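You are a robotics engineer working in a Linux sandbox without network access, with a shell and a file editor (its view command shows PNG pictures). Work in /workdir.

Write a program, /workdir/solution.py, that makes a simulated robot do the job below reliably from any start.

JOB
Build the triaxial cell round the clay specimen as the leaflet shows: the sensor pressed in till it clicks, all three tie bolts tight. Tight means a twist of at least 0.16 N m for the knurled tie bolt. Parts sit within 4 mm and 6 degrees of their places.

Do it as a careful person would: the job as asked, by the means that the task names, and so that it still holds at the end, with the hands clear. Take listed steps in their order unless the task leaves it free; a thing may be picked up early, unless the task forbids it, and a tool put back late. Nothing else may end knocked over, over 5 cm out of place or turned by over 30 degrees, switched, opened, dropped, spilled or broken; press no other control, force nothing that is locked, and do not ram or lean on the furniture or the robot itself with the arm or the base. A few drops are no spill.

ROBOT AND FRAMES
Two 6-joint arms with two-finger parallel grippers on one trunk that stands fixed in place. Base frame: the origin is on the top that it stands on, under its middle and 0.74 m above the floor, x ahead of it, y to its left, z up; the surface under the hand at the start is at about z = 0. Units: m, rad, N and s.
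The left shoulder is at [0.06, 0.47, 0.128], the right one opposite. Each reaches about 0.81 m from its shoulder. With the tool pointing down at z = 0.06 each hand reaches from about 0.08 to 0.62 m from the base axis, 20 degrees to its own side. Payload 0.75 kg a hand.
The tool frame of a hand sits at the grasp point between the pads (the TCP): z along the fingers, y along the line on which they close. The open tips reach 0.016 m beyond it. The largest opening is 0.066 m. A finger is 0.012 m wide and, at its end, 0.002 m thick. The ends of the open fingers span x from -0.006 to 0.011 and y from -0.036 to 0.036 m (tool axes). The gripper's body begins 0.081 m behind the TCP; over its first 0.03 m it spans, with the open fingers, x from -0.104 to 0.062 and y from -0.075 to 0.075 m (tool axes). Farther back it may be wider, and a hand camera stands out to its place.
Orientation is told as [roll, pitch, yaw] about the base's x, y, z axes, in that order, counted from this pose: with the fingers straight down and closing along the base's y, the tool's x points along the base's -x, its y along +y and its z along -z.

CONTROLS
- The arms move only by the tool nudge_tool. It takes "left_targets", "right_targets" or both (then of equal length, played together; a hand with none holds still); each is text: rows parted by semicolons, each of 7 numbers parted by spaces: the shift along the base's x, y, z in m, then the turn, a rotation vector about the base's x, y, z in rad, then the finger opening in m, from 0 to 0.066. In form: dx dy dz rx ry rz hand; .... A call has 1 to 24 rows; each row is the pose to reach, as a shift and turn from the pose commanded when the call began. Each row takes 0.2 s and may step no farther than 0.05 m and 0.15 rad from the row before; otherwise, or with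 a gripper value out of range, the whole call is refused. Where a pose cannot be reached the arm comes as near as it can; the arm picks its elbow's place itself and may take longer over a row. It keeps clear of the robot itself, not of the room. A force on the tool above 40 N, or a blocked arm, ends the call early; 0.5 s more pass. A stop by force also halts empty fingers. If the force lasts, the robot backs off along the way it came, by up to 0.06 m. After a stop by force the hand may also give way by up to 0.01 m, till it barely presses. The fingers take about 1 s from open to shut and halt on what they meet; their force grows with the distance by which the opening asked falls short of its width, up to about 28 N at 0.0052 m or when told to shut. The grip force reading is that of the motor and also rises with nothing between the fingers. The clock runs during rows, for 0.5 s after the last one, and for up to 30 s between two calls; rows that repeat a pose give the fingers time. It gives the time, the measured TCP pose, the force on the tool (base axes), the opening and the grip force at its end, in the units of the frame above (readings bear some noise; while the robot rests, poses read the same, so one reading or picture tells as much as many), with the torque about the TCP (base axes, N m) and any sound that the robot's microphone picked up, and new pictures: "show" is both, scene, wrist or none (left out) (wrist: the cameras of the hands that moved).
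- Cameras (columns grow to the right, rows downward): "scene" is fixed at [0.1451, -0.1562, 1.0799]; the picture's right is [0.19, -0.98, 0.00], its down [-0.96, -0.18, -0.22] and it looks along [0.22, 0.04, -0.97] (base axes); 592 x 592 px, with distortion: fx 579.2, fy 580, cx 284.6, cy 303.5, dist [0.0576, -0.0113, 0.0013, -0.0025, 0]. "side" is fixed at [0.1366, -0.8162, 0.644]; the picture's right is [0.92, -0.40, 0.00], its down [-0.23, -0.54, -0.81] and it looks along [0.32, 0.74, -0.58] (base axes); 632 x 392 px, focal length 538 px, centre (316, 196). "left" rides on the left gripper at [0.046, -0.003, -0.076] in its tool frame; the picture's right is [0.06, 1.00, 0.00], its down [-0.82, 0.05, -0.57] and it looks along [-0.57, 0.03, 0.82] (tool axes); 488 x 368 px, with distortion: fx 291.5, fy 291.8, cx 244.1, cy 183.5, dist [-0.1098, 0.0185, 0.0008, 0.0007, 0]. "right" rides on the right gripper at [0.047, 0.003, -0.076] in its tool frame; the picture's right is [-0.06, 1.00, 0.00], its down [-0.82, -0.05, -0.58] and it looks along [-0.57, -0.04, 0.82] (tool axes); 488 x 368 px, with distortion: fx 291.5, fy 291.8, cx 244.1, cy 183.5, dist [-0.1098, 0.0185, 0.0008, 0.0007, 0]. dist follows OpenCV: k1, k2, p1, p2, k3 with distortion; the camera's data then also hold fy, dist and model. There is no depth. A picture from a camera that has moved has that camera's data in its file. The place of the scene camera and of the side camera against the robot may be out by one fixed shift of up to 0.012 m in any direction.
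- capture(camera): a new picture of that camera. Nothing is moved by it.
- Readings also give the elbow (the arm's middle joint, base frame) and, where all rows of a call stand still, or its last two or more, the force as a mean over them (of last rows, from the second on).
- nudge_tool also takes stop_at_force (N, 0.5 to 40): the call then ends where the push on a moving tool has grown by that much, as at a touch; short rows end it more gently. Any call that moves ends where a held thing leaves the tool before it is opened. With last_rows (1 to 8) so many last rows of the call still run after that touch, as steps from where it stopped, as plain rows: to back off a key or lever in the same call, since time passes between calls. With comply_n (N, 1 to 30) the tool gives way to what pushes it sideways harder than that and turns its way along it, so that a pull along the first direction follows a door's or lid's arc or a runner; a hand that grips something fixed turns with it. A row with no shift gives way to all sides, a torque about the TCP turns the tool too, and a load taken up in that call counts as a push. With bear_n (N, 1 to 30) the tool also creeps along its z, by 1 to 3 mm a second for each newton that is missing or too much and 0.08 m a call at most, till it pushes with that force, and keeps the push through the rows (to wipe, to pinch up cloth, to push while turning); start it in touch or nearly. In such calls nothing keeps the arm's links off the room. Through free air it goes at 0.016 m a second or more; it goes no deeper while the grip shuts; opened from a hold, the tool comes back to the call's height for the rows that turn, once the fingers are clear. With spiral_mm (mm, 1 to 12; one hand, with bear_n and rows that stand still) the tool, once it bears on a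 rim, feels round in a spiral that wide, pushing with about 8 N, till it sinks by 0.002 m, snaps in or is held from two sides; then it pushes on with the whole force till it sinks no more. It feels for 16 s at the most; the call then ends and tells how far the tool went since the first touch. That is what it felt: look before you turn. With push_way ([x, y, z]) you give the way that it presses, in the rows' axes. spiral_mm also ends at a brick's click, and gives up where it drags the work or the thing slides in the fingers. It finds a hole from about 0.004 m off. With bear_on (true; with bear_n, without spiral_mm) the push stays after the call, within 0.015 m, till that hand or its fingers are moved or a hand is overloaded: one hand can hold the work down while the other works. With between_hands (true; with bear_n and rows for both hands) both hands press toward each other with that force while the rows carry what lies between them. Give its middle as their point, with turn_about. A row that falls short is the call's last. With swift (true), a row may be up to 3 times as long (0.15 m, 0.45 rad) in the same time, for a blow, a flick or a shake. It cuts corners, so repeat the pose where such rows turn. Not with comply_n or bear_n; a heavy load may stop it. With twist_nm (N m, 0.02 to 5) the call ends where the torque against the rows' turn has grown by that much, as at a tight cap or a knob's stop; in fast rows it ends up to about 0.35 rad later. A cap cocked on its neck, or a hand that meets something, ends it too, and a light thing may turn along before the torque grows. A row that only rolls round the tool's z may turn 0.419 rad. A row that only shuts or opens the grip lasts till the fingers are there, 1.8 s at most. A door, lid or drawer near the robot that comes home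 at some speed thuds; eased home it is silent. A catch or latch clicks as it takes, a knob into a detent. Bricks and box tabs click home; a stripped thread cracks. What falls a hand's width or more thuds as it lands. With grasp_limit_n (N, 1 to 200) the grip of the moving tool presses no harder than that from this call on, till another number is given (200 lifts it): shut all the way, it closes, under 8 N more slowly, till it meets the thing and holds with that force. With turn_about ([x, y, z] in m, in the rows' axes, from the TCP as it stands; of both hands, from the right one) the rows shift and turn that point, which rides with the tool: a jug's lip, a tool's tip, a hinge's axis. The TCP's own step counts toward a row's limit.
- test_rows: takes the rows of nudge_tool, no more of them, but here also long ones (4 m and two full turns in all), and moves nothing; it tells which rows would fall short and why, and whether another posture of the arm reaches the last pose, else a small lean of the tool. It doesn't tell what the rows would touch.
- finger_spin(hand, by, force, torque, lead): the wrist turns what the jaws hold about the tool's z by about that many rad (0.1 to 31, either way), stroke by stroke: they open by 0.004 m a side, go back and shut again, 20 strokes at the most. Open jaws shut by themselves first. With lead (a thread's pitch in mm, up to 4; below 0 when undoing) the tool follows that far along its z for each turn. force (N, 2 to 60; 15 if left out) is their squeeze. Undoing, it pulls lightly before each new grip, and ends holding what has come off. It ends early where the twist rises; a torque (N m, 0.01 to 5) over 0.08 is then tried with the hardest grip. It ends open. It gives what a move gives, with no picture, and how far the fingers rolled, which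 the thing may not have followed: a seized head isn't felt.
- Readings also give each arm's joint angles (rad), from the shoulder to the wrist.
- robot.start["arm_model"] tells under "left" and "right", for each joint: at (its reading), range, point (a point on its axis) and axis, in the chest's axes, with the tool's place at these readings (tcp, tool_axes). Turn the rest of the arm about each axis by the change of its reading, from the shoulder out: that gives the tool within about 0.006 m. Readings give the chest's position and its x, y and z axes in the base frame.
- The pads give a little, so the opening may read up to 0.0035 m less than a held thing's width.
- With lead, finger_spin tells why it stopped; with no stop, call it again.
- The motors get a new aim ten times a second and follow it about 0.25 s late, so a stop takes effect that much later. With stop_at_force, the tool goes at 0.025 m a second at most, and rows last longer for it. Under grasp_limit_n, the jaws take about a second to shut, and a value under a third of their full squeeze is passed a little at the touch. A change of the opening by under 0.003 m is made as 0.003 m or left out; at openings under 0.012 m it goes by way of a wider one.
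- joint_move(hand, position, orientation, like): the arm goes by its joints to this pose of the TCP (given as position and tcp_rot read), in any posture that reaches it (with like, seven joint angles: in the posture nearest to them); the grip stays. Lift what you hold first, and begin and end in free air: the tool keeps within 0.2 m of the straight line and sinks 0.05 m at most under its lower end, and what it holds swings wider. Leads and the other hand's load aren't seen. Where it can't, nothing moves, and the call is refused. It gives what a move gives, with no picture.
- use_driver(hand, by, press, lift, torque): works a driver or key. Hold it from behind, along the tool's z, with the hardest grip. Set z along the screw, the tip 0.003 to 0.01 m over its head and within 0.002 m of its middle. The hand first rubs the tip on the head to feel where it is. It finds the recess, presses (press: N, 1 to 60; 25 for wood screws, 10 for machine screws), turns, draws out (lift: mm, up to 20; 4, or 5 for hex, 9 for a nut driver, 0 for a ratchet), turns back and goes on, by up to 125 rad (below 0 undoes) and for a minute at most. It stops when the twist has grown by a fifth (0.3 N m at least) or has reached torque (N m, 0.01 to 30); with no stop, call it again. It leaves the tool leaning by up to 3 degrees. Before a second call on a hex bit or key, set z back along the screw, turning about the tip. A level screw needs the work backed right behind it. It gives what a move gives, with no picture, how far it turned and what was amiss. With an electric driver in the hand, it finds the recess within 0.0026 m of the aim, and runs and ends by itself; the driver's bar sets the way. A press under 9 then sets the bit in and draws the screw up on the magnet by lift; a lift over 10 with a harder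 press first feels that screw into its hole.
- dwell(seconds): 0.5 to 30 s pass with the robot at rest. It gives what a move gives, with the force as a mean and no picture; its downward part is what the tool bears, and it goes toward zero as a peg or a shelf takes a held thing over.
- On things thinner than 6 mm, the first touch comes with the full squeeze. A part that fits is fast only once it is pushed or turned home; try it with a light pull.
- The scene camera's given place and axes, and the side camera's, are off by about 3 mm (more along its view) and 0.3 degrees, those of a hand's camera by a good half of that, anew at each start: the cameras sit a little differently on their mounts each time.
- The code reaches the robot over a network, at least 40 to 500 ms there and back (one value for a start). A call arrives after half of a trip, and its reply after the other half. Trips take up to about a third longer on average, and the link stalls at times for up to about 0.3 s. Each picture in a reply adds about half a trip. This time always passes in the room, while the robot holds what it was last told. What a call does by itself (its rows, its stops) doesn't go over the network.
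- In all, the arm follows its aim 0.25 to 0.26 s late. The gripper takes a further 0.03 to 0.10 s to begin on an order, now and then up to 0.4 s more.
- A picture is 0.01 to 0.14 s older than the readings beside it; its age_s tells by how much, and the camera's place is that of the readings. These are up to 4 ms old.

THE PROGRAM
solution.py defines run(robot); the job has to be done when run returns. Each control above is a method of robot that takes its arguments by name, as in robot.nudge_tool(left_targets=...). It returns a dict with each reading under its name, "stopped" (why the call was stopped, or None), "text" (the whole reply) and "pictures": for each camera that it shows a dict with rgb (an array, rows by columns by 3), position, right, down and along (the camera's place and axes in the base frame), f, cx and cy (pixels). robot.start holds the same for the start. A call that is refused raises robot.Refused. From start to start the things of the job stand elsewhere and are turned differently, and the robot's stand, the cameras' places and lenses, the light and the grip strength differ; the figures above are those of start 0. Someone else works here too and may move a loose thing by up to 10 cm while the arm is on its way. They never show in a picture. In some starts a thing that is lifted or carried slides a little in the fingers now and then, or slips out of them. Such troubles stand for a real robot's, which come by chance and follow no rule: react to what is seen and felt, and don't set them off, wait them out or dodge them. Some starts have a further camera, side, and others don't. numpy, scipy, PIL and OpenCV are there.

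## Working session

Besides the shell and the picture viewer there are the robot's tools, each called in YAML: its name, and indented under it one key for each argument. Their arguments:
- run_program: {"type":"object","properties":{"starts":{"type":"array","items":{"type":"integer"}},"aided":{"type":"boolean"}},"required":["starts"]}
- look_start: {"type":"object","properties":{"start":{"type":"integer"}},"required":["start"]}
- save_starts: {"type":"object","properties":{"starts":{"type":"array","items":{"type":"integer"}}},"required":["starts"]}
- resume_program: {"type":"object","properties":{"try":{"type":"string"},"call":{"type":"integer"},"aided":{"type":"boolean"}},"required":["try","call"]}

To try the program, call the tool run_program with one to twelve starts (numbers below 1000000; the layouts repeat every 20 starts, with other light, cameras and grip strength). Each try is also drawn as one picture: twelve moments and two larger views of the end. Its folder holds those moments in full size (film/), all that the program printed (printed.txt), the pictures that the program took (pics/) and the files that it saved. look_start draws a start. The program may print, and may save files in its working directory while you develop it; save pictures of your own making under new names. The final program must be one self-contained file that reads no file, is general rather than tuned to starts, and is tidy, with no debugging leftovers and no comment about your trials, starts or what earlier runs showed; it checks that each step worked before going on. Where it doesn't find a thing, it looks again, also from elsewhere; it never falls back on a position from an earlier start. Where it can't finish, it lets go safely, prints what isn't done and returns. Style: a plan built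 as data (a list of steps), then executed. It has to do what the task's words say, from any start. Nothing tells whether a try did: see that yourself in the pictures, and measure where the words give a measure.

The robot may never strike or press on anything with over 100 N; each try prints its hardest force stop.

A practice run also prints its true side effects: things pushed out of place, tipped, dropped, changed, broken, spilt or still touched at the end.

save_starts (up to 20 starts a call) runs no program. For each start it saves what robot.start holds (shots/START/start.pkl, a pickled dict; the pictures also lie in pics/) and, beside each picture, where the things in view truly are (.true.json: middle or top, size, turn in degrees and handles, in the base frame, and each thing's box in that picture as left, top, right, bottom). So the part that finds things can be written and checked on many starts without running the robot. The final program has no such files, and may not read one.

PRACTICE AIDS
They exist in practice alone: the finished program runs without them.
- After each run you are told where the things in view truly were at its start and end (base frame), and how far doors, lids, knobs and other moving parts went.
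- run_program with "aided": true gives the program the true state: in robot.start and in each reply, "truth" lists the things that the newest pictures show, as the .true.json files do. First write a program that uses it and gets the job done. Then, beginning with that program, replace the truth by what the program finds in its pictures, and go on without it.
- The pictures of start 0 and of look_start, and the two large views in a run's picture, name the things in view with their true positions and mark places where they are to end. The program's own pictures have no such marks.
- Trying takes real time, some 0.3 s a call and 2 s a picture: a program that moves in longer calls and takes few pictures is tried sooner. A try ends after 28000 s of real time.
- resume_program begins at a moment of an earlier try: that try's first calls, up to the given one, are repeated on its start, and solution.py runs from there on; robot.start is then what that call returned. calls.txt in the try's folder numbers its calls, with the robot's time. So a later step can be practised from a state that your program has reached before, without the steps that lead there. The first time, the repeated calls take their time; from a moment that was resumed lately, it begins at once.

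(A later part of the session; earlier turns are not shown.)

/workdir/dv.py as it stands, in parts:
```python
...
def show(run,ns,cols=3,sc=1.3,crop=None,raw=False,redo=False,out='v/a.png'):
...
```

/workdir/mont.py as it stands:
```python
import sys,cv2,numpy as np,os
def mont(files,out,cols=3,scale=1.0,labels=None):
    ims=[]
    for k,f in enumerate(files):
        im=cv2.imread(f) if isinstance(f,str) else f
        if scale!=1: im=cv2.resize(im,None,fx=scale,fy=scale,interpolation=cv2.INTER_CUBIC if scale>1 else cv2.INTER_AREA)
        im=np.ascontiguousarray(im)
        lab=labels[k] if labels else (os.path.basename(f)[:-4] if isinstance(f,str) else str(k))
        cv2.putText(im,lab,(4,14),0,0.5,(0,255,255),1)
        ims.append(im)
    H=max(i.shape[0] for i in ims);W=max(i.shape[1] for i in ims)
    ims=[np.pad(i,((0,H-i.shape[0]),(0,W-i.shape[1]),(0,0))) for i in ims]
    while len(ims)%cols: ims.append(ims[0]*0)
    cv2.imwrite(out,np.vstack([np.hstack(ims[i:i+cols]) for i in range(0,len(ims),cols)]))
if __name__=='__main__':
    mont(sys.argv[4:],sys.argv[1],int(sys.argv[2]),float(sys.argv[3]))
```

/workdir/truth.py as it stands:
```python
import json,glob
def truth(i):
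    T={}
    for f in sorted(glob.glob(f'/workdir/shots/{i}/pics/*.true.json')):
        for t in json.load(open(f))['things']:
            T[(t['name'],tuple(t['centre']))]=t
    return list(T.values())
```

run_program:
  starts: [414,418,400,409,416,417,434,438,454,458,406,407]

```text
start 414: the program ran to its end; ended at 1679 s after 847 calls; force stops 0; side effects: none; picture: runs/028_start414/film.png
truly, at the start (base frame, m): triaxial cell base middle [0.219, -0.005, 0.021], turned 84.0 degrees; porous stone middle [0.46, -0.075, 0.004], turned -58.0 degrees; clay specimen middle [0.478, 0.123, 0.035], turned 118.0 degrees; porous stone middle [0.382, -0.056, 0.004], turned -150.0 degrees; loading cap middle [0.22, 0.288, 0.008], turned -7.0 degrees; clear tube middle [0.36, 0.229, 0.066], turned -95.0 degrees; head plate middle [0.472, 0.254, 0.018], turned -7.0 degrees; loading ram middle [0.275, -0.4, 0.038], turned 179.0 degrees; pressure sensor middle [0.214, -0.278, 0.012], turned 19.0 degrees; knurled tie bolt middle [0.377, -0.176, 0.095], turned -86.0 degrees; knurled tie bolt middle [0.383, -0.256, 0.095], turned -86.0 degrees; knurled tie bolt middle [0.388, -0.336, 0.095], turned -86.0 degrees; bolt rack middle [0.341, -0.259, 0.024], turned -86.0 degrees; leaflet middle [0.615, -0.05, 0.133], turned -90.0 degrees
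truly, at the end (base frame, m): triaxial cell base middle [0.219, -0.005, 0.021], turned 84.0 degrees; porous stone middle [0.193, -0.001, 0.046], turned 37.0 degrees; clay specimen middle [0.193, -0.002, 0.085], turned 71.0 degrees; porous stone middle [0.194, -0.002, 0.124], turned -96.0 degrees; loading cap middle [0.193, -0.002, 0.136], turned -3.0 degrees; clear tube middle [0.193, -0.002, 0.09], turned -120.0 degrees; head plate middle [0.193, -0.002, 0.168], turned -36.0 degrees; loading ram middle [0.193, -0.002, 0.181], turned -116.0 degrees; pressure sensor middle [0.302, -0.014, 0.054], turned 166.0 degrees; knurled tie bolt middle [0.147, 0.003, 0.111], turned -5.0 degrees; knurled tie bolt middle [0.212, -0.044, 0.111], turned -36.0 degrees; knurled tie bolt middle [0.22, 0.035, 0.111], turned -16.0 degrees
calls 48 82 114 143 173 206 240 269 317 359 406 535 675 809 847

start 418: the program ran to its end; ended at 2179 s after 936 calls; force stops 0; side effects: none; picture: runs/028_start418/film.png
truly, at the start (base frame, m): triaxial cell base middle [0.203, -0.048, 0.021], turned 176.0 degrees; porous stone middle [0.449, -0.1, 0.004], turned 11.0 degrees; clay specimen middle [0.389, -0.117, 0.035], turned 97.0 degrees; porous stone middle [0.223, 0.188, 0.004], turned 107.0 degrees; loading cap middle [0.431, 0.35, 0.008], turned -102.0 degrees; clear tube middle [0.301, 0.165, 0.066], turned 19.0 degrees; head plate middle [0.092, 0.287, 0.018], turned -157.0 degrees; loading ram middle [0.249, -0.316, 0.038], turned -90.0 degrees; pressure sensor middle [0.459, -0.499, 0.012], turned 102.0 degrees; knurled tie bolt middle [0.485, -0.262, 0.095], turned -104.0 degrees; knurled tie bolt middle [0.466, -0.34, 0.095], turned -104.0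 degrees; knurled tie bolt middle [0.447, -0.418, 0.095], turned -104.0 degrees; bolt rack middle [0.426, -0.33, 0.024], turned -104.0 degrees; leaflet middle [0.66, -0.128, 0.133], turned -95.0 degrees
truly, at the end (base frame, m): triaxial cell base middle [0.203, -0.048, 0.021], turned 176.0 degrees; porous stone middle [0.201, -0.074, 0.124], turned 68.0 degrees; clay specimen middle [0.201, -0.075, 0.085], turned 114.0 degrees; porous stone middle [0.2, -0.074, 0.046], turned -46.0 degrees; loading cap middle [0.201, -0.075, 0.136], turned 174.0 degrees; clear tube middle [0.201, -0.074, 0.09], turned -26.0 degrees; head plate middle [0.201, -0.075, 0.168], turned -64.0 degrees; loading ram middle [0.201, -0.074, 0.181], turned -74.0 degrees; pressure sensor middle [0.208, 0.035, 0.054], turned -140.0 degrees; knurled tie bolt middle [0.198, -0.121, 0.111], turned -33.0 degrees; knurled tie bolt middle [0.242, -0.054, 0.111], turned 6.0 degrees; knurled tie bolt middle [0.163, -0.049, 0.111], turned 17.0 degrees; bolt rack middle [0.426, -0.33, 0.024], turned -104.0 degrees
calls 49 114 158 196 232 262 311 348 392 447 492 624 751 895 936

start 400: the program ran to its end; ended at 2459 s after 1154 calls; force stops 4, the hardest at 40 N; side effects: none; picture: runs/028_start400/film.png
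truly, at the start (base frame, m): triaxial cell base middle [0.457, -0.101, 0.021], turned 176.0 degrees; porous stone middle [0.239, -0.092, 0.004], turned 119.0 degrees; clay specimen middle [0.32, 0.24, 0.035], turned -28.0 degrees; porous stone middle [0.295, -0.016, 0.004], turned 157.0 degrees; loading cap middle [0.247, 0.26, 0.008], turned 69.0 degrees; clear tube middle [0.404, 0.082, 0.066], turned -60.0 degrees; head plate middle [0.485, 0.267, 0.018], turned -127.0 degrees; loading ram middle [0.209, -0.146, 0.038], turned -76.0 degrees; pressure sensor middle [0.192, -0.293, 0.012], turned 92.0 degrees; knurled tie bolt middle [0.494, -0.294, 0.095], turned -96.0 degrees; knurled tie bolt middle [0.486, -0.374, 0.095], turned -96.0 degrees; knurled tie bolt middle [0.477, -0.453, 0.095], turned -96.0 degrees; bolt rack middle [0.444, -0.37, 0.024], turned -96.0 degrees; leaflet middle [0.708, -0.154, 0.133], turned -93.0 degrees
truly, at the end (base frame, m): triaxial cell base middle [0.454, -0.103, 0.021], turned 178.0 degrees; porous stone middle [0.454, -0.129, 0.046], turned -54.0 degrees; clay specimen middle [0.453, -0.128, 0.085], turned -82.0 degrees; porous stone middle [0.453, -0.128, 0.124], turned 145.0 degrees; loading cap middle [0.453, -0.128, 0.136], turned 113.0 degrees; clear tube middle [0.453, -0.13, 0.09], turned -72.0 degrees; head plate middle [0.453, -0.13, 0.168], turned 178.0 degrees; loading ram middle [0.453, -0.13, 0.181], turned -99.0 degrees; pressure sensor middle [0.458, -0.02, 0.054], turned 107.0 degrees; knurled tie bolt middle [0.451, -0.176, 0.111], turned -62.0 degrees; knurled tie bolt middle [0.494, -0.108, 0.111], turned -11.0 degrees; knurled tie bolt middle [0.414, -0.105, 0.111], turned -2.0 degrees; bolt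 rack middle [0.444, -0.37, 0.024], turned -96.0 degrees
stack clay: the clay cannot be held true to its seat
stack cap: the cap is not where it was
find again cap 224
calls 45 82 113 180 216 269 309 380 422 478 520 682 926 1115 1154

start 409: the program ran to its end; ended at 2354 s after 1072 calls; force stops 0; side effects: none; picture: runs/028_start409/film.png
truly, at the start (base frame, m): triaxial cell base middle [0.364, -0.094, 0.021], turned -91.0 degrees; porous stone middle [0.311, 0.065, 0.004], turned 17.0 degrees; clay specimen middle [0.116, 0.197, 0.035], turned -50.0 degrees; porous stone middle [0.118, 0.054, 0.004], turned -173.0 degrees; loading cap middle [0.126, -0.022, 0.008], turned -54.0 degrees; clear tube middle [0.347, 0.214, 0.066], turned 32.0 degrees; head plate middle [0.233, 0.336, 0.018], turned -178.0 degrees; loading ram middle [0.519, -0.29, 0.038], turned 34.0 degrees; pressure sensor middle [0.236, -0.344, 0.012], turned 110.0 degrees; knurled tie bolt middle [0.441, -0.26, 0.095], turned -90.0 degrees; knurled tie bolt middle [0.441, -0.34, 0.095], turned -90.0 degrees; knurled tie bolt middle [0.441, -0.42, 0.095], turned -90.0 degrees; bolt rack middle [0.4, -0.34, 0.024], turned -90.0 degrees; leaflet middle [0.623, -0.012, 0.133], turned -91.0 degrees
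truly, at the end (base frame, m): triaxial cell base middle [0.364, -0.094, 0.021], turned -91.0 degrees; porous stone middle [0.391, -0.094, 0.124], turned -43.0 degrees; clay specimen middle [0.389, -0.093, 0.085], turned -71.0 degrees; porous stone middle [0.39, -0.094, 0.046], turned -163.0 degrees; loading cap middle [0.391, -0.093, 0.136], turned -114.0 degrees; clear tube middle [0.391, -0.095, 0.09], turned -18.0 degrees; head plate middle [0.39, -0.094, 0.168], turned -91.0 degrees; loading ram middle [0.53, -0.282, 0.008], turned 152.0 degrees; pressure sensor middle [0.28, -0.093, 0.054], turned 129.0 degrees; knurled tie bolt middle [0.436, -0.095, 0.111], turned -60.0 degrees; knurled tie bolt middle [0.368, -0.054, 0.111], turned 0.0 degrees; knurled tie bolt middle [0.367, -0.134, 0.111], turned -28.0 degrees; bolt rack middle [0.4, -0.34, 0.024], turned -90.0 degrees
press in sensor: the sensor is not where it was
find again sensor 55
fit ram: the ram has left the hand
find again ram 961
fit ram: the ram is not where it was
find again ram 975
fit ram: the ram is not where it was
find again ram 1000
fit ram: the ram is not where it was
find again ram 1016
fit ram: the ram is not where it was
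find again ram 1034
fit ram: the ram is not where it was
find again ram 1063
GAVE UP fit ram
calls 48 93 129 168 203 235 276 313 362 407 449 644 828 948 1072

start 416: the program ran to its end; ended at 2068 s after 980 calls; force stops 0; side effects: none; picture: runs/028_start416/film.png
truly, at the start (base frame, m): triaxial cell base middle [0.339, -0.089, 0.021], turned -90.0 degrees; porous stone middle [0.092, -0.038, 0.004], turned 97.0 degrees; clay specimen middle [0.502, -0.01, 0.035], turned 130.0 degrees; porous stone middle [0.457, 0.163, 0.004], turned -153.0 degrees; loading cap middle [0.146, 0.218, 0.008], turned 169.0 degrees; clear tube middle [0.278, 0.072, 0.066], turned -100.0 degrees; head plate middle [0.294, 0.24, 0.018], turned 144.0 degrees; loading ram middle [0.513, -0.156, 0.038], turned -144.0 degrees; pressure sensor middle [0.291, -0.272, 0.012], turned -68.0 degrees; knurled tie bolt middle [0.507, -0.289, 0.095], turned -106.0 degrees; knurled tie bolt middle [0.486, -0.366, 0.095], turned -106.0 degrees; knurled tie bolt middle [0.464, -0.443, 0.095], turned -106.0 degrees; bolt rack middle [0.446, -0.355, 0.024], turned -106.0 degrees; leaflet middle [0.671, -0.118, 0.133], turned -89.0 degrees
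truly, at the end (base frame, m): triaxial cell base middle [0.339, -0.089, 0.021], turned -90.0 degrees; porous stone middle [0.365, -0.089, 0.124], turned -93.0 degrees; clay specimen middle [0.366, -0.09, 0.085], turned 130.0 degrees; porous stone middle [0.366, -0.09, 0.046], turned -141.0 degrees; loading cap middle [0.366, -0.09, 0.136], turned 140.0 degrees; clear tube middle [0.366, -0.089, 0.09], turned -74.0 degrees; head plate middle [0.366, -0.089, 0.168], turned 150.0 degrees; loading ram middle [0.365, -0.089, 0.181], turned 176.0 degrees; pressure sensor middle [0.255, -0.09, 0.054], turned 58.0 degrees; knurled tie bolt middle [0.411, -0.089, 0.111], turned -86.0 degrees; knurled tie bolt middle [0.342, -0.049, 0.111], turned -49.0 degrees; knurled tie bolt middle [0.342, -0.129, 0.111], turned -30.0 degrees; bolt rack middle [0.446, -0.355, 0.024], turned -106.0 degrees
fit tube: the right arm was stopped on its way: stopped in row 6 (right hand): the held thing left the tool; the commanded pose is now the measured one
find again tube 232
calls 46 81 114 147 177 212 272 309 352 395 437 632 814 940 980

start 417: the program ran to its end; ended at 2101 s after 949 calls; force stops 0; side effects: none; picture: runs/028_start417/film.png
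truly, at the start (base frame, m): triaxial cell base middle [0.38, -0.078, 0.021], turned 180.0 degrees; porous stone middle [0.121, 0.17, 0.004], turned 112.0 degrees; clay specimen middle [0.201, -0.027, 0.035], turned 110.0 degrees; porous stone middle [0.234, 0.101, 0.004], turned -94.0 degrees; loading cap middle [0.104, 0.036, 0.008], turned 14.0 degrees; clear tube middle [0.465, 0.196, 0.066], turned 69.0 degrees; head plate middle [0.339, 0.238, 0.018], turned 16.0 degrees; loading ram middle [0.245, -0.272, 0.038], turned 107.0 degrees; pressure sensor middle [0.359, -0.419, 0.02], turned -19.0 degrees; knurled tie bolt middle [0.481, -0.289, 0.095], turned -119.0 degrees; knurled tie bolt middle [0.442, -0.359, 0.095], turned -119.0 degrees; knurled tie bolt middle [0.403, -0.429, 0.095], turned -119.0 degrees; bolt rack middle [0.406, -0.339, 0.024], turned -119.0 degrees; leaflet middle [0.672, -0.078, 0.133], turned -90.0 degrees
truly, at the end (base frame, m): triaxial cell base middle [0.38, -0.078, 0.021], turned 180.0 degrees; porous stone middle [0.381, -0.104, 0.124], turned 102.0 degrees; clay specimen middle [0.381, -0.104, 0.085], turned 90.0 degrees; porous stone middle [0.381, -0.104, 0.046], turned -105.0 degrees; loading cap middle [0.381, -0.104, 0.136], turned -96.0 degrees; clear tube middle [0.381, -0.105, 0.09], turned 9.0 degrees; head plate middle [0.381, -0.104, 0.168], turned -60.0 degrees; loading ram middle [0.38, -0.104, 0.181], turned 97.0 degrees; pressure sensor middle [0.38, 0.005, 0.054], turned 118.0 degrees; knurled tie bolt middle [0.38, -0.151, 0.111], turned -60.0 degrees; knurled tie bolt middle [0.42, -0.082, 0.111], turned -101.0 degrees; knurled tie bolt middle [0.34, -0.081, 0.111], turned -1.0 degrees; bolt rack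 middle [0.406, -0.339, 0.024], turned -119.0 degrees
calls 46 82 114 152 182 213 250 281 322 369 419 555 779 912 949

start 434: the program ran to its end; ended at 2272 s after 962 calls; force stops 0; side effects: none; picture: runs/028_start434/film.png
truly, at the start (base frame, m): triaxial cell base middle [0.219, -0.005, 0.021], turned 84.0 degrees; porous stone middle [0.46, -0.075, 0.004], turned -58.0 degrees; clay specimen middle [0.478, 0.123, 0.035], turned 118.0 degrees; porous stone middle [0.382, -0.056, 0.004], turned -150.0 degrees; loading cap middle [0.22, 0.288, 0.008], turned -7.0 degrees; clear tube middle [0.36, 0.229, 0.066], turned -95.0 degrees; head plate middle [0.473, 0.254, 0.018], turned -7.0 degrees; loading ram middle [0.275, -0.4, 0.038], turned 179.0 degrees; pressure sensor middle [0.214, -0.278, 0.012], turned 19.0 degrees; knurled tie bolt middle [0.377, -0.176, 0.095], turned -86.0 degrees; knurled tie bolt middle [0.383, -0.256, 0.095], turned -86.0 degrees; knurled tie bolt middle [0.388, -0.336, 0.095], turned -86.0 degrees; bolt rack middle [0.341, -0.259, 0.024], turned -86.0 degrees; leaflet middle [0.615, -0.05, 0.133], turned -90.0 degrees
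truly, at the end (base frame, m): triaxial cell base middle [0.219, -0.005, 0.021], turned 84.0 degrees; porous stone middle [0.193, -0.002, 0.046], turned 36.0 degrees; clay specimen middle [0.192, -0.001, 0.085], turned 71.0 degrees; porous stone middle [0.193, -0.003, 0.124], turned -76.0 degrees; loading cap middle [0.192, -0.003, 0.136], turned 18.0 degrees; clear tube middle [0.192, -0.003, 0.09], turned -121.0 degrees; head plate middle [0.193, -0.003, 0.168], turned -36.0 degrees; loading ram middle [0.193, -0.003, 0.181], turned -114.0 degrees; pressure sensor middle [0.302, -0.013, 0.054], turned -54.0 degrees; knurled tie bolt middle [0.147, 0.002, 0.111], turned -66.0 degrees; knurled tie bolt middle [0.211, -0.045, 0.111], turned -24.0 degrees; knurled tie bolt middle [0.219, 0.035, 0.111], turned -17.0 degrees
press in sensor: the sensor is not where it was
find again sensor 54
calls 48 129 160 192 229 263 302 333 382 451 506 642 786 920 962

start 438: the program ran to its end; ended at 1776 s after 904 calls; force stops 0; side effects: none; picture: runs/028_start438/film.png
truly, at the start (base frame, m): triaxial cell base middle [0.203, -0.048, 0.021], turned 176.0 degrees; porous stone middle [0.449, -0.1, 0.004], turned 11.0 degrees; clay specimen middle [0.389, -0.117, 0.035], turned 97.0 degrees; porous stone middle [0.223, 0.188, 0.004], turned 107.0 degrees; loading cap middle [0.431, 0.35, 0.008], turned -102.0 degrees; clear tube middle [0.301, 0.165, 0.066], turned 19.0 degrees; head plate middle [0.092, 0.287, 0.018], turned -157.0 degrees; loading ram middle [0.249, -0.316, 0.038], turned -90.0 degrees; pressure sensor middle [0.459, -0.499, 0.012], turned 102.0 degrees; knurled tie bolt middle [0.485, -0.262, 0.095], turned -104.0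 degrees; knurled tie bolt middle [0.466, -0.34, 0.095], turned -104.0 degrees; knurled tie bolt middle [0.447, -0.418, 0.095], turned -104.0 degrees; bolt rack middle [0.426, -0.33, 0.024], turned -104.0 degrees; leaflet middle [0.66, -0.128, 0.133], turned -95.0 degrees
truly, at the end (base frame, m): triaxial cell base middle [0.203, -0.048, 0.021], turned 176.0 degrees; porous stone middle [0.2, -0.075, 0.124], turned 64.0 degrees; clay specimen middle [0.2, -0.075, 0.085], turned 113.0 degrees; porous stone middle [0.201, -0.075, 0.046], turned -46.0 degrees; loading cap middle [0.201, -0.075, 0.136], turned -176.0 degrees; clear tube middle [0.201, -0.075, 0.09], turned -26.0 degrees; head plate middle [0.2, -0.075, 0.168], turned -64.0 degrees; loading ram middle [0.2, -0.075, 0.181], turned -74.0 degrees; pressure sensor middle [0.208, 0.035, 0.054], turned -137.0 degrees; knurled tie bolt middle [0.198, -0.121, 0.111], turned -33.0 degrees; knurled tie bolt middle [0.242, -0.055, 0.111], turned -3.0 degrees; knurled tie bolt middle [0.163, -0.049, 0.111], turned 11.0 degrees; bolt rack middle [0.426, -0.33, 0.024], turned -104.0 degrees
stack stone 2: the stone 2 is not where it was
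find again stone 2 166
calls 49 93 126 159 199 237 281 314 365 419 465 602 724 865 904

start 454: the program ran to its end; ended at 2073 s after 905 calls; force stops 0; side effects: none; picture: runs/028_start454/film.png
truly, at the start (base frame, m): triaxial cell base middle [0.219, -0.005, 0.021], turned 84.0 degrees; porous stone middle [0.46, -0.075, 0.004], turned -58.0 degrees; clay specimen middle [0.478, 0.123, 0.035], turned 118.0 degrees; porous stone middle [0.382, -0.056, 0.004], turned -150.0 degrees; loading cap middle [0.22, 0.288, 0.008], turned -7.0 degrees; clear tube middle [0.36, 0.229, 0.066], turned -95.0 degrees; head plate middle [0.473, 0.254, 0.018], turned -7.0 degrees; loading ram middle [0.275, -0.4, 0.038], turned 179.0 degrees; pressure sensor middle [0.214, -0.278, 0.012], turned 19.0 degrees; knurled tie bolt middle [0.377, -0.176, 0.095], turned -86.0 degrees; knurled tie bolt middle [0.383, -0.256, 0.095], turned -86.0 degrees; knurled tie bolt middle [0.388, -0.336, 0.095], turned -86.0 degrees; bolt rack middle [0.341, -0.259, 0.024], turned -86.0 degrees; leaflet middle [0.615, -0.05, 0.133], turned -90.0 degrees
truly, at the end (base frame, m): triaxial cell base middle [0.219, -0.005, 0.021], turned 84.0 degrees; porous stone middle [0.192, -0.003, 0.046], turned 37.0 degrees; clay specimen middle [0.193, -0.003, 0.085], turned 72.0 degrees; porous stone middle [0.193, -0.003, 0.124], turned -86.0 degrees; loading cap middle [0.195, -0.003, 0.136], turned 2.0 degrees; clear tube middle [0.193, -0.002, 0.09], turned -120.0 degrees; head plate middle [0.193, -0.003, 0.168], turned -36.0 degrees; loading ram middle [0.193, -0.003, 0.181], turned -117.0 degrees; pressure sensor middle [0.302, -0.014, 0.054], turned 164.0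 degrees; knurled tie bolt middle [0.147, 0.003, 0.111], turned -7.0 degrees; knurled tie bolt middle [0.212, -0.044, 0.111], turned -26.0 degrees; knurled tie bolt middle [0.22, 0.035, 0.111], turned -19.0 degrees
stack cap: the cap is not where it was
find again cap 201
calls 48 91 123 164 194 235 272 304 353 396 458 591 727 867 905

start 458: the program ran to its end; ended at 1709 s after 886 calls; force stops 0; side effects: none; picture: runs/028_start458/film.png
truly, at the start (base frame, m): triaxial cell base middle [0.203, -0.048, 0.021], turned 176.0 degrees; porous stone middle [0.449, -0.1, 0.004], turned 11.0 degrees; clay specimen middle [0.389, -0.117, 0.035], turned 97.0 degrees; porous stone middle [0.223, 0.188, 0.004], turned 107.0 degrees; loading cap middle [0.431, 0.35, 0.008], turned -102.0 degrees; clear tube middle [0.301, 0.165, 0.066], turned 19.0 degrees; head plate middle [0.092, 0.287, 0.018], turned -157.0 degrees; loading ram middle [0.249, -0.316, 0.038], turned -90.0 degrees; pressure sensor middle [0.459, -0.499, 0.012], turned 102.0 degrees; knurled tie bolt middle [0.485, -0.262, 0.095], turned -104.0 degrees; knurled tie bolt middle [0.466, -0.34, 0.095], turned -104.0 degrees; knurled tie bolt middle [0.447, -0.418, 0.095], turned -104.0 degrees; bolt rack middle [0.426, -0.33, 0.024], turned -104.0 degrees; leaflet middle [0.66, -0.127, 0.133], turned -95.0 degrees
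truly, at the end (base frame, m): triaxial cell base middle [0.202, -0.048, 0.021], turned 176.0 degrees; porous stone middle [0.2, -0.074, 0.124], turned 98.0 degrees; clay specimen middle [0.2, -0.075, 0.085], turned 113.0 degrees; porous stone middle [0.201, -0.075, 0.046], turned -46.0 degrees; loading cap middle [0.2, -0.074, 0.136], turned 174.0 degrees; clear tube middle [0.2, -0.075, 0.09], turned -25.0 degrees; head plate middle [0.2, -0.075, 0.168], turned -64.0 degrees; loading ram middle [0.201, -0.075, 0.181], turned -44.0 degrees; pressure sensor middle [0.207, 0.035, 0.054], turned -136.0 degrees; knurled tie bolt middle [0.198, -0.121, 0.111], turned -33.0 degrees; knurled tie bolt middle [0.242, -0.054, 0.111], turned 0.0 degrees; knurled tie bolt middle [0.162, -0.049, 0.111], turned 28.0 degrees; bolt rack middle [0.426, -0.33, 0.024], turned -104.0 degrees
calls 51 95 130 162 192 237 271 302 344 400 446 579 706 847 886

start 406: the program ran to its end; ended at 3376 s after 1287 calls; force stops 0; side effects: none; picture: runs/028_start406/film.png
truly, at the start (base frame, m): triaxial cell base middle [0.474, -0.037, 0.021], turned 4.0 degrees; porous stone middle [0.306, -0.075, 0.004], turned 31.0 degrees; clay specimen middle [0.284, 0.164, 0.035], turned 159.0 degrees; porous stone middle [0.444, 0.157, 0.004], turned -60.0 degrees; loading cap middle [0.514, 0.124, 0.008], turned 84.0 degrees; clear tube middle [0.268, 0.021, 0.066], turned 123.0 degrees; head plate middle [0.458, 0.358, 0.018], turned -13.0 degrees; loading ram middle [0.496, -0.329, 0.038], turned -137.0 degrees; pressure sensor middle [0.473, -0.268, 0.012], turned -133.0 degrees; knurled tie bolt middle [0.388, -0.253, 0.095], turned -113.0 degrees; knurled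 tie bolt middle [0.357, -0.327, 0.095], turned -113.0 degrees; knurled tie bolt middle [0.326, -0.401, 0.095], turned -113.0 degrees; bolt rack middle [0.319, -0.311, 0.024], turned -113.0 degrees
truly, at the end (base frame, m): triaxial cell base middle [0.474, -0.037, 0.021], turned 4.0 degrees; porous stone middle [0.473, -0.012, 0.046], turned 26.0 degrees; clay specimen middle [0.473, -0.013, 0.085], turned -157.0 degrees; porous stone middle [0.473, -0.011, 0.124], turned -107.0 degrees; loading cap middle [0.472, -0.011, 0.136], turned 99.0 degrees; clear tube middle [0.472, -0.01, 0.09], turned 128.0 degrees; head plate middle [0.473, -0.01, 0.168], turned 4.0 degrees; loading ram middle [0.472, -0.01, 0.181], turned -153.0 degrees; pressure sensor middle [0.48, -0.12, 0.054], turned 75.0 degrees; knurled tie bolt middle [0.469, 0.035, 0.111], turned -140.0 degrees; knurled tie bolt middle [0.434, -0.036, 0.111], turned -86.0 degrees; knurled tie bolt middle [0.514, -0.031, 0.111], turned -30.0 degrees; bolt rack middle [0.319, -0.311, 0.024], turned -113.0 degrees
start bolt 1: the bolt 1 has left the hand
find again bolt 1 334
calls 46 120 154 192 223 253 287 318 391 435 487 732 961 1238 1287

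start 407: the program ran to its end; ended at 2118 s after 1022 calls; force stops 0; side effects: none; picture: runs/028_start407/film.png
truly, at the start (base frame, m): triaxial cell base middle [0.322, -0.016, 0.021], turned -110.0 degrees; porous stone middle [0.036, 0.111, 0.004], turned 17.0 degrees; clay specimen middle [0.113, 0.25, 0.035], turned -114.0 degrees; porous stone middle [0.106, 0.047, 0.004], turned -5.0 degrees; loading cap middle [0.178, 0.403, 0.008], turned 105.0 degrees; clear tube middle [0.452, 0.176, 0.066], turned -71.0 degrees; head plate middle [0.281, 0.202, 0.018], turned 78.0 degrees; loading ram middle [0.241, -0.251, 0.038], turned 115.0 degrees; pressure sensor middle [0.5, -0.036, 0.012], turned -154.0 degrees; knurled tie bolt middle [0.483, -0.21, 0.095], turned -89.0 degrees; knurled tie bolt middle [0.484, -0.29, 0.095], turned -89.0 degrees; knurled tie bolt middle [0.485, -0.37, 0.095], turned -89.0 degrees; bolt rack middle [0.443, -0.291, 0.024], turned -89.0 degrees; leaflet middle [0.659, 0.006, 0.133], turned -94.0 degrees
truly, at the end (base frame, m): triaxial cell base middle [0.322, -0.017, 0.021], turned -111.0 degrees; porous stone middle [0.347, -0.026, 0.124], turned 6.0 degrees; clay specimen middle [0.347, -0.026, 0.085], turned -95.0 degrees; porous stone middle [0.348, -0.026, 0.046], turned 34.0 degrees; loading cap middle [0.348, -0.026, 0.136], turned -125.0 degrees; clear tube middle [0.347, -0.026, 0.09], turned -91.0 degrees; head plate middle [0.347, -0.026, 0.168], turned 9.0 degrees; loading ram middle [0.347, -0.026, 0.181], turned 95.0 degrees; pressure sensor middle [0.245, 0.013, 0.054], turned -33.0 degrees; knurled tie bolt middle [0.39, -0.043, 0.111], turned 13.0 degrees; knurled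 tie bolt middle [0.34, 0.019, 0.111], turned 9.0 degrees; knurled tie bolt middle [0.311, -0.055, 0.111], turned -36.0 degrees
calls 46 82 117 148 178 208 242 272 319 364 407 624 856 983 1022
```

```bash
cd /workdir; sed -n '/STEP 13/,$p' runs/028_start409/dev.txt | cut -c1-170; ls runs/028_start409 runs/028_start409/pics | tail -30; cat dv.py
```

```text
STEP 13 fit ram call 948 cpu 92 mem 295
  949 look scene ok: be hd rm b1 b2  
TAKE ram right cost 0.8 o42 [-1.4 22.6]
  951 move r 18 rows t=1984 miss [ 0.5  0.9 -0.4] 
  952 look right ok: rm  
  953 move r 5 rows t=1987 miss [ 0.  -0.   0.3] 
  954 look right ok: rm  
  955 move r 3 rows t=1989 miss [ 0.7 -0.7  0.6] tz 0.05 
  956 look right ok: rm  
  957 grip r 0 -> 18.4 33.2 
  959 move r 5 rows t=1994 miss [-0.2 -0.3  1.7] tz -0.02 stopped in row 7 (right hand): the held thing left the tool; the commanded pose is now the measured one
!!! fit ram: the ram has left the hand
  960 grip r 34 -> 34.0 0.1 
  961 move r 8 rows t=1998 miss [ 1.1 -1.1  0.6] 
!!! find again ram 961
  962 look scene ok: be hd sr b1 b2 b3  
  963 move r 12 rows t=2003 miss [ 0.7 -0.5  0.7] 
  964 look right ok: be te b1 b3  
  965 move r 10 rows t=2008 miss [ 0.9 -1.1 -0.5] 
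  966 look right ok: be hd te b1 b3  BAD ram
  967 move r 10 rows t=2015 miss [ 1.2  0.2 -0.4] 
  968 look right ok: be  BAD ram
  969 move r 8 rows t=2021 miss [ 0.2 -0.6  0.8] 
  970 look right ok: be te rm b3  
     FOUND ram [ 538.6 -244.1    5. ] lean 85
  971 look scene ok: be hd sr rm b1 b2 b3  
TAKE ram right cost 2.9 o42 [52.9 40.5]
  972 move r 19 rows t=2028 miss [-1.7  0.2 -1.3] 
  973 look right ok:  BAD ram
!!! fit ram: the ram is not where it was
  974 grip r 34 -> 34.0 0.1 
  975 move r 7 rows t=2032 miss [-0.2  0.1 -0.4] 
!!! find again ram 975
  976 look scene ok: be hd sr b1 b2 b3  
  977 move r 17 rows t=2038 miss [-0.4 -1.1 -1.1] 
  978 look right ok: be sr  BAD ram
  979 move r 9 rows t=2043 miss [-0.9  0.9  0.5] 
  980 look right ok: be hd te b1  BAD ram
  981 move r 12 rows t=2051 miss [-0.1 -0.2  0.5] 
  982 look right ok: be  BAD ram
  983 move r 7 rows t=2057 miss [ 0.   0.6 -0.2] 
  984 look right ok: be te b3  BAD ram
  985 move r 18 rows t=2068 miss [0.4 0.7 0.2] 
  986 look right ok:  BAD ram
  988 move r 15 rows t=2082 miss [0.9 0.7 0.5] 
  989 look right ok: be sr  
  990 move r 13 rows t=2094 miss [ 0.  -0.6  0.1] 
  991 look right ok: be hd sr b2 b3  
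  992 move r 15 rows t=2108 miss [-0.1 -0.1  2.8] 
  993 look right ok: be hd te rm b1  
  994 move r 12 rows t=2124 miss [-0.9 -0.7  1.2] 
  995 look right ok: rm  
     FOUND ram [ 537.8 -242.1    5. ] lean 85
  996 look scene ok: be hd sr b1 b2 b3  
TAKE ram right cost 3.0 o42 [-128.5  -18. ]
  997 move r 14 rows t=2130 miss [ 0.5 -0.3 -0.3] 
  998 look right ok:  BAD ram
!!! fit ram: the ram is not where it was
  999 grip r 34 -> 34.0 0.0 
  1000 move r 7 rows t=2134 miss [-0.1  0.2 -0.4] 
!!! find again ram 1000
  1001 look scene ok: be hd sr b1 b2 b3  
  1002 move r 12 rows t=2140 miss [-1.1 -0.5  0.2] 
  1003 look right ok: be b3  BAD ram
  1004 move r 9 rows t=2146 miss [ 0.5  0.9 -0.4] 
  1005 look right ok: be hd te b1  BAD ram
  1006 move r 12 rows t=2153 miss [-0.4 -0.3 -0.6] 
  1007 look right ok:  BAD ram
  1008 move r 9 rows t=2159 miss [ 0.2  0.  -0.8] 
  1009 look right ok: be b3  BAD ram
  1010 move r 10 rows t=2170 miss [-0.1 -0.3 -0.4] 
  1011 look right ok: be hd te b1  BAD ram
     FOUND ram [ 545.6 -244.4    5.1] lean 85
  1012 look scene ok: be hd sr rm b1 b2 b3  
TAKE ram right cost 4.5 o42 [52.8 18. ]
  1013 move r 13 rows t=2175 miss [0.  0.1 0.4] 
  1014 look right ok:  BAD ram
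!!! fit ram: the ram is not where it was
  1015 grip r 34 -> 34.0 0.1 
  1016 move r 7 rows t=2179 miss [-1.5 -0.2  0. ] 
!!! find again ram 1016
  1017 look scene ok: be hd sr b1 b2 b3  
  1018 move r 12 rows t=2184 miss [ 0.7  0.3 -0.4] 
  1019 look right ok: be sr  BAD ram
  1020 move r 8 rows t=2189 miss [-0.4 -0.2 -0.4] 
  1021 look right ok: be hd te b1 b3  BAD ram
  1023 move r 13 rows t=2198 miss [ 0.7  0.6 -0.9] 
  1024 look right ok: be hd b1  
  1025 move r 9 rows t=2204 miss [ 0.4 -0.1  1.4] 
  1026 look right ok: be b1 b3  BAD ram
     FOUND ram [ 546.2 -244.6    5.2] lean 85
  1027 look scene ok: be hd sr rm b1 b2 b3  
TAKE ram right cost 5.3 o42 [-127.7  -18. ]
  1029 move r 15 rows t=2212 miss [-0.4  0.4 -2.9] 
  1030 look right ok: rm  
  1031 move r 5 rows t=2215 miss [-1.5  0.1  0.1] 
  1032 look right ok:  BAD ram
!!! fit ram: the ram is not where it was
  1033 grip r 34 -> 34.0 0.1 
  1034 move r 8 rows t=2219 miss [ 1.3 -0.2  0.2] 
!!! find again ram 1034
  1035 look scene ok: be hd sr b1 b2 b3  
  1037 move r 14 rows t=2227 miss [ 0.6 -0.3  0.8] 
  1038 look right ok: be sr  BAD ram
  1039 move r 9 rows t=2232 miss [ 1.7  0.3 -0.8] 
  1040 look right ok: be hd te b1  BAD ram
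  1041 move r 12 rows t=2240 miss [ 0.2 -0.1 -0.8] 
  1042 look right ok:  BAD ram
  1043 move r 7 rows t=2246 miss [ 0.8  0.4 -0.8] 
  1044 look right ok: be te b3  BAD ram
  1045 move r 8 rows t=2256 miss [-0.  -0.2  0.4] 
  1046 look right ok: be hd te b1  BAD ram
  1048 move r 14 rows t=2271 miss [0.2 0.1 1.3] 
  1049 look right ok: be hd rm b1  
  1051 move r 23 rows t=2285 miss [-0.4 -0.3 -0.2] 
  1052 look right ok: be sr  BAD ram
  1054 move r 25 rows t=2301 miss [-0.2 -0.2  0.6] 
  1055 look right ok: be hd te rm b1  
  1056 move r 12 rows t=2316 miss [-0.7 -0.3  0.5] 
  1057 look right ok: rm  
     FOUND ram [ 535.9 -241.1    4.9] lean 85
  1058 look scene ok: be hd sr b1 b2 b3  
TAKE ram right cost 7.2 o42 [51.5 48. ]
  1060 move r 24 rows t=2325 miss [-0.6  0.6 -0.3] 
  1061 look right ok:  BAD ram
!!! fit ram: the ram is not where it was
  1062 grip r 34 -> 34.0 0.1 
  1063 move r 7 rows t=2329 miss [-0.6  0.3 -0.4] 
!!! find again ram 1063
  1064 look scene ok: be hd sr b1 b2 b3  
  1065 move r 19 rows t=2335 miss [ 0.4 -0.6 -0.7] 
  1066 look right ok: be sr  BAD ram
  1067 move r 9 rows t=2340 miss [-0.8 -0.1  0.4] 
  1068 look right ok: be hd te rm b1  
     FOUND ram [ 536.1 -241.5    4.9] lean 85
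!!! GAVE UP fit ram
  1070 move l 24 rows t=2348 miss [0.1 0.4 0.8] 
  1071 move r 20 rows t=2353 miss [ 0.4  0.2 -0.1] 
END {'bolt 1': array([ 0.2, 46.6, 25.4]), 'bolt 2': array([-40. , -22.9,  25.3]), 'bolt 3': array([ 39.7, -22.9,  25.5]), 'head': array([ -0.3,  -0.1, 150.6]), 'clay': ar
956_left.json
956_left.png
961_right.json
961_right.png
962_left.json
962_left.png
967_right.json
967_right.png
968_left.json
968_left.png
973_right.json
973_right.png
974_left.json
974_left.png
979_right.json
979_right.png
980_left.json
980_left.png
985_right.json
985_right.png
986_left.json
986_left.png
991_right.json
991_right.png
992_left.json
992_left.png
997_right.json
997_right.png
998_left.json
998_left.png
"""offline helpers"""
import os;os.environ['OPENBLAS_NUM_THREADS']='1'
from core import *
import core,pickle,time,json,glob
from mont import mont
from truth import truth
np.set_printoptions(precision=1,suppress=True,linewidth=200)
NM={'triaxial cell base':'base','porous stone':'stone','clay specimen':'clay','loading cap':'cap','clear tube':'tube','head plate':'head','loading ram':'ram','pressure sensor':'sensor','knurled tie bolt':'bolt','bolt rack':'rack','leaflet':'leaflet'}
def true_poses(Tr):
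    out={};cnt={}
    for t in Tr:
        if t['name'] not in NM: continue
        k=NM[t['name']];R=turn(Z,np.radians(t['yaw']));p=np.array(t['centre'],float)
        if k=='sensor': R=R@turn(X,np.pi/2)
        else: p[2]=t['foot_top_z'][0]
        if k=='base': p=p+R@[0,.0265,0]
        if k=='rack': p=p+R@[0,.042,0]
        if k=='leaflet': p=p+R@[0,-.0965,0]
        if k in('stone','bolt'): cnt[k]=cnt.get(k,0)+1;k+=' %d'%cnt[k]
        out[k]=rigid(R,p)
    return out
def err(name,pose,TP):
    c=[(norm((pose-M)[:2,3]),M) for k,M in TP.items() if k.split()[0]==name.split()[0]]
    if not c: return np.full(4,np.nan)
    M=min(c,key=lambda c:c[0])[1];s=SHAPES[name].symmetry
    yaw=wrap(bearing(pose[:3,2])-bearing(M[:3,2])) if name=='sensor' else wrap(bearing(pose[:3,0])-bearing(M[:3,0]),2*np.pi/s) if s else 0
    return np.r_[(pose-M)[:3,3]*1000,np.degrees(yaw)]
def draw(view,world,sc=1,eyes=None):
    im=cv2.resize(view.rgb[...,::-1].astype(np.uint8),None,fx=sc,fy=sc,interpolation=cv2.INTER_CUBIC);e=eyes or Eyes(world,None)
    for n in world.shape:
        fr=world.seen_from(view.camera,n)[0];o=Fitter(view,world.shape[n],e.screens(view,n)).visible(fr)
        col={True:(0,255,0),False:(0,0,255),None:(255,0,255)}[getattr(view,'seen',{}).get(n,True)]
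        for u in view.project(carry(fr,o.points)): cv2.circle(im,tuple(np.round(((u+.5)*sc-.5)*16).astype(int)),10,col,-1,cv2.LINE_AA,4)
    return im
class Still:
    def __init__(s,pics): s.pics=pics
    def picture(s,c): return s.pics[c]
def load(run):
    L=pickle.load(open(f'runs/{run}/log.pkl','rb'));files=sorted(glob.glob(f'runs/{run}/pics/*.png'),key=lambda f:int(f.split('/')[-1].split('_')[0]));files=[f for f in files if '/000_' not in f];k=0
    for n,name,kw,r in L:
        if name=='capture': r['pictures'][kw['camera']]['file']=files[k];assert kw['camera'] in files[k];k+=1
    return L
class Replay(Arms):
    """steps through a log up to each next capture"""
    def __init__(s,run):
        s.L=load(run);s.start=s.reply=s.L[0][3];s.world=World(s.start);s.robot=s;s.k=0
    def next(s):
        while s.k+1<len(s.L):
            s.k+=1;n,name,kw,r=s.L[s.k]
            if name=='capture': return kw['camera']
            if 'left_position' in r: s.take_in(r)
    def capture(s,camera):
        r=s.L[s.k][3];p=r['pictures'][camera];return {'pictures':{camera:dict(p,rgb=cv2.imread(p['file'])[...,::-1])}}
SW=[r.split('/')[1] for r in sorted(glob.glob('runs/01[01]_*'))]
def rel(w,TP,thr=1.2):
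    N=[n for n in w.shape if n not in SCENERY];E=np.array([err(n,w.pose(n),TP) for n in N]);P=np.array([w.pose(n)[:2,3]*1000 for n in N]);ok=np.isfinite(E[:,0])&(norm(E[:,:2]-np.nanmedian(E[:,:2],0),axis=1)<12)
    A=np.zeros((len(N),2,3));A[:,0,0]=A[:,1,1]=1;A[:,0,2]=-P[:,1];A[:,1,2]=P[:,0];x=np.linalg.lstsq(A[ok].reshape(-1,3),E[ok,:2].ravel(),rcond=None)[0];R=E[:,:2]-A@x
    return 'rms %.2f '%np.sqrt((R[ok]**2).mean())+' '.join('%s(%.0f %.0f)'%(n,*r) for n,r in zip(N,R) if not norm(r)<thr*1.4)+' yaw '+' '.join('%s %.1f'%(n[:2],e[3]-np.degrees(x[2])) for n,e in zip(N,E) if n in('base','head','sensor'))
def looks(run):
    L={n:r for n,name,kw,r in load(run) if name=='capture'};out={}
    for n,cam,seen,frames,st in pickle.load(open(f'runs/{run}/looks.pkl','rb')): out[n]=(cam,seen,frames,st,L[n])
    return out
def relook(entry):
    """world as it was before the look, eyes, view"""
    cam,seen,frames,st,r=entry;d=pickle.loads(st);w=World.__new__(World);w.__dict__.update(d,shape={n:SHAPES[n] for n in d['shape']},cov=d['cov'].astype(float))
    p=r['pictures'][cam];e=Eyes(w,Still({cam:dict(p,rgb=cv2.imread(p['file'])[...,::-1])}));return w,e,e.view(cam)
def show(run,ns,cols=3,sc=1.3,crop=None,raw=False,redo=False,out='v/a.png'):
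    K=looks(run);ims=[];ns=[n for n in ns if n in K]
    for n in ns:
        cam,seen,frames,st,r=K[n];w,e,v=relook(K[n])
        if redo: v=e.look(cam);frames={k:w.seen_from(cam,k)[0] for k in w.shape};seen=v.seen
        im=cv2.resize(v.rgb[...,::-1].astype(np.uint8),None,fx=sc,fy=sc,interpolation=cv2.INTER_CUBIC)
        for k,fr in frames.items():
            if raw or k not in w.shape or k in SCENERY: continue
            o=Fitter(v,SHAPES[k],e.screens(v,k)).visible(fr);col={True:(0,255,0),False:(0,0,255),None:(255,0,255)}[seen.get(k)]
            for u in v.project(carry(fr,o.points)): cv2.circle(im,tuple(np.round(((u+.5)*sc-.5)*16).astype(int)),9,col,-1,cv2.LINE_AA,4)
        if crop:
            k,z,size=crop;u=v.project(carry(frames[k],np.array([z if np.ndim(z) else [0,0,z]])*MM))[0];im=cv2.getRectSubPix(im,(int(size*sc),)*2,tuple(map(float,(u+.5)*sc-.5)))
        ims.append(im)
    mont(ims,out,cols,1,[f'{n} {K[n][0]}' for n in ns])
def moves(run,state=None):
    """per nudge: hand, q before, commanded angles of each row, q after, kwargs, reply"""
    L=pickle.load(open(f'runs/{run}/log.pkl','rb'));last=L[0][3];cmd={h:read_tool(last,h) for h in HANDS};out=[]
    if state: cmd=pickle.load(open('runs/'+state,'rb'))[2]['command']
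    ang=lambda r,h:read_angles(r,h,[read_tool(r,h)])
    for n,name,kw,r in L[1:]:
        if 'left_position' not in r: continue
        if name=='joint_move': cmd[kw['hand']]=read_tool({'x_position':kw['position'],'x_tcp_rot':kw['orientation']},'x')
        if name=='nudge_tool':
            h='left' if 'left_targets' in kw else 'right';R=np.array([x.split() for x in kw[h+'_targets'].split(';')],float)
            F=rigid(Rotation.from_rotvec(R[:,3:6]).as_matrix()@cmd[h][:3,:3],cmd[h][:3,3]+R[:,:3]);cmd[h]=F[-1]
            if r['stopped'] or 'out of reach' in r['text']: cmd[h]=read_tool(r,h)
            out.append((n,h,ang(last,h),inverse(shift(-SHOULDER[h])@F),ang(r,h),kw,r))
        last=r
    return out
```

View /workdir/runs/028_start409/film.png

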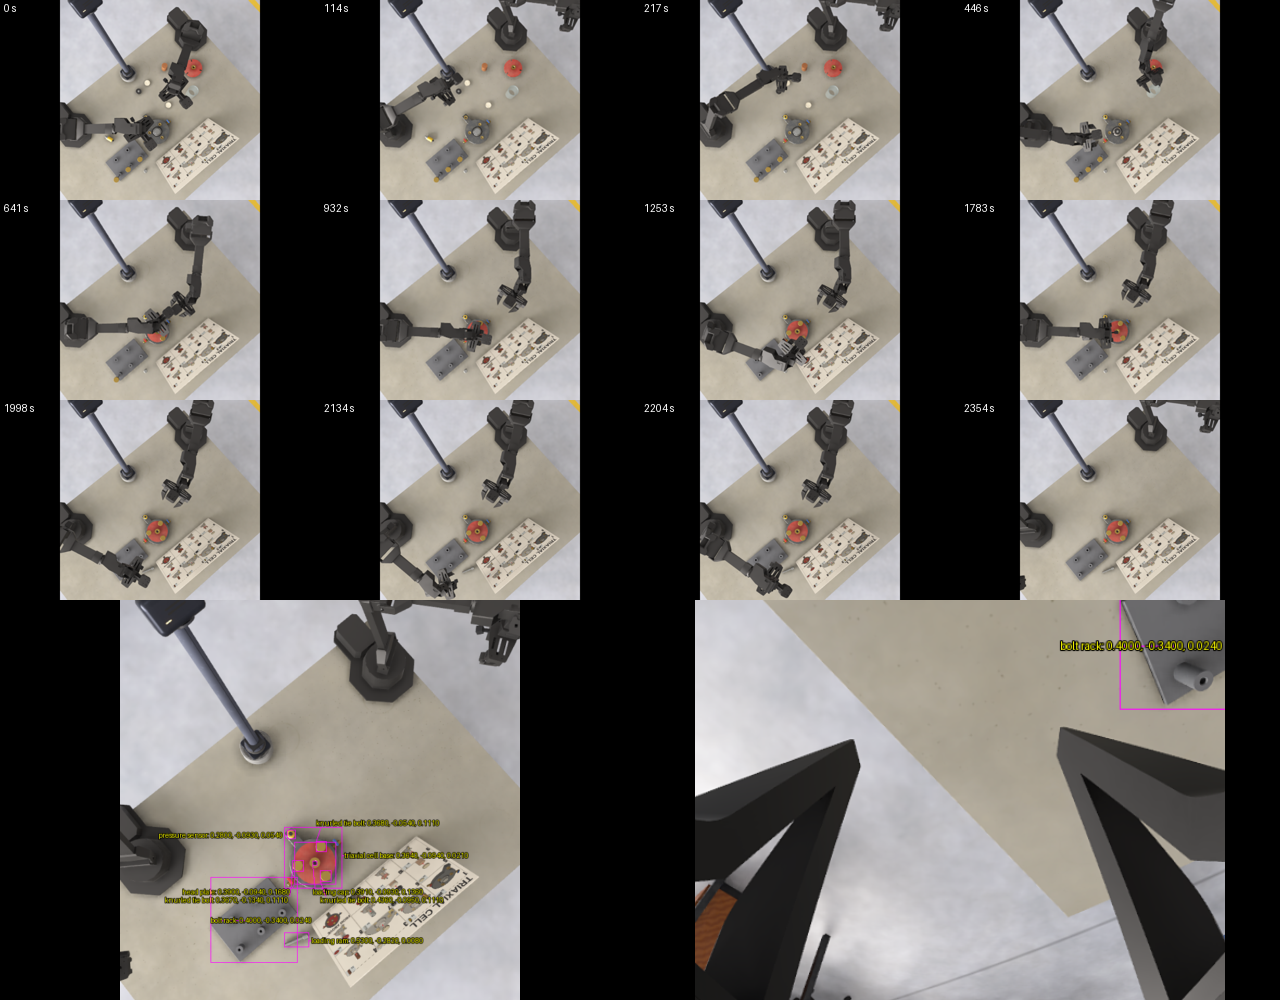

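```bash
cd /workdir; python3 -c "
from dv import *
show('028_start409',[966,970,973,995,998,1014,1030,1032,1061],cols=3,sc=1.2)
"
```

```text
(no output)
```

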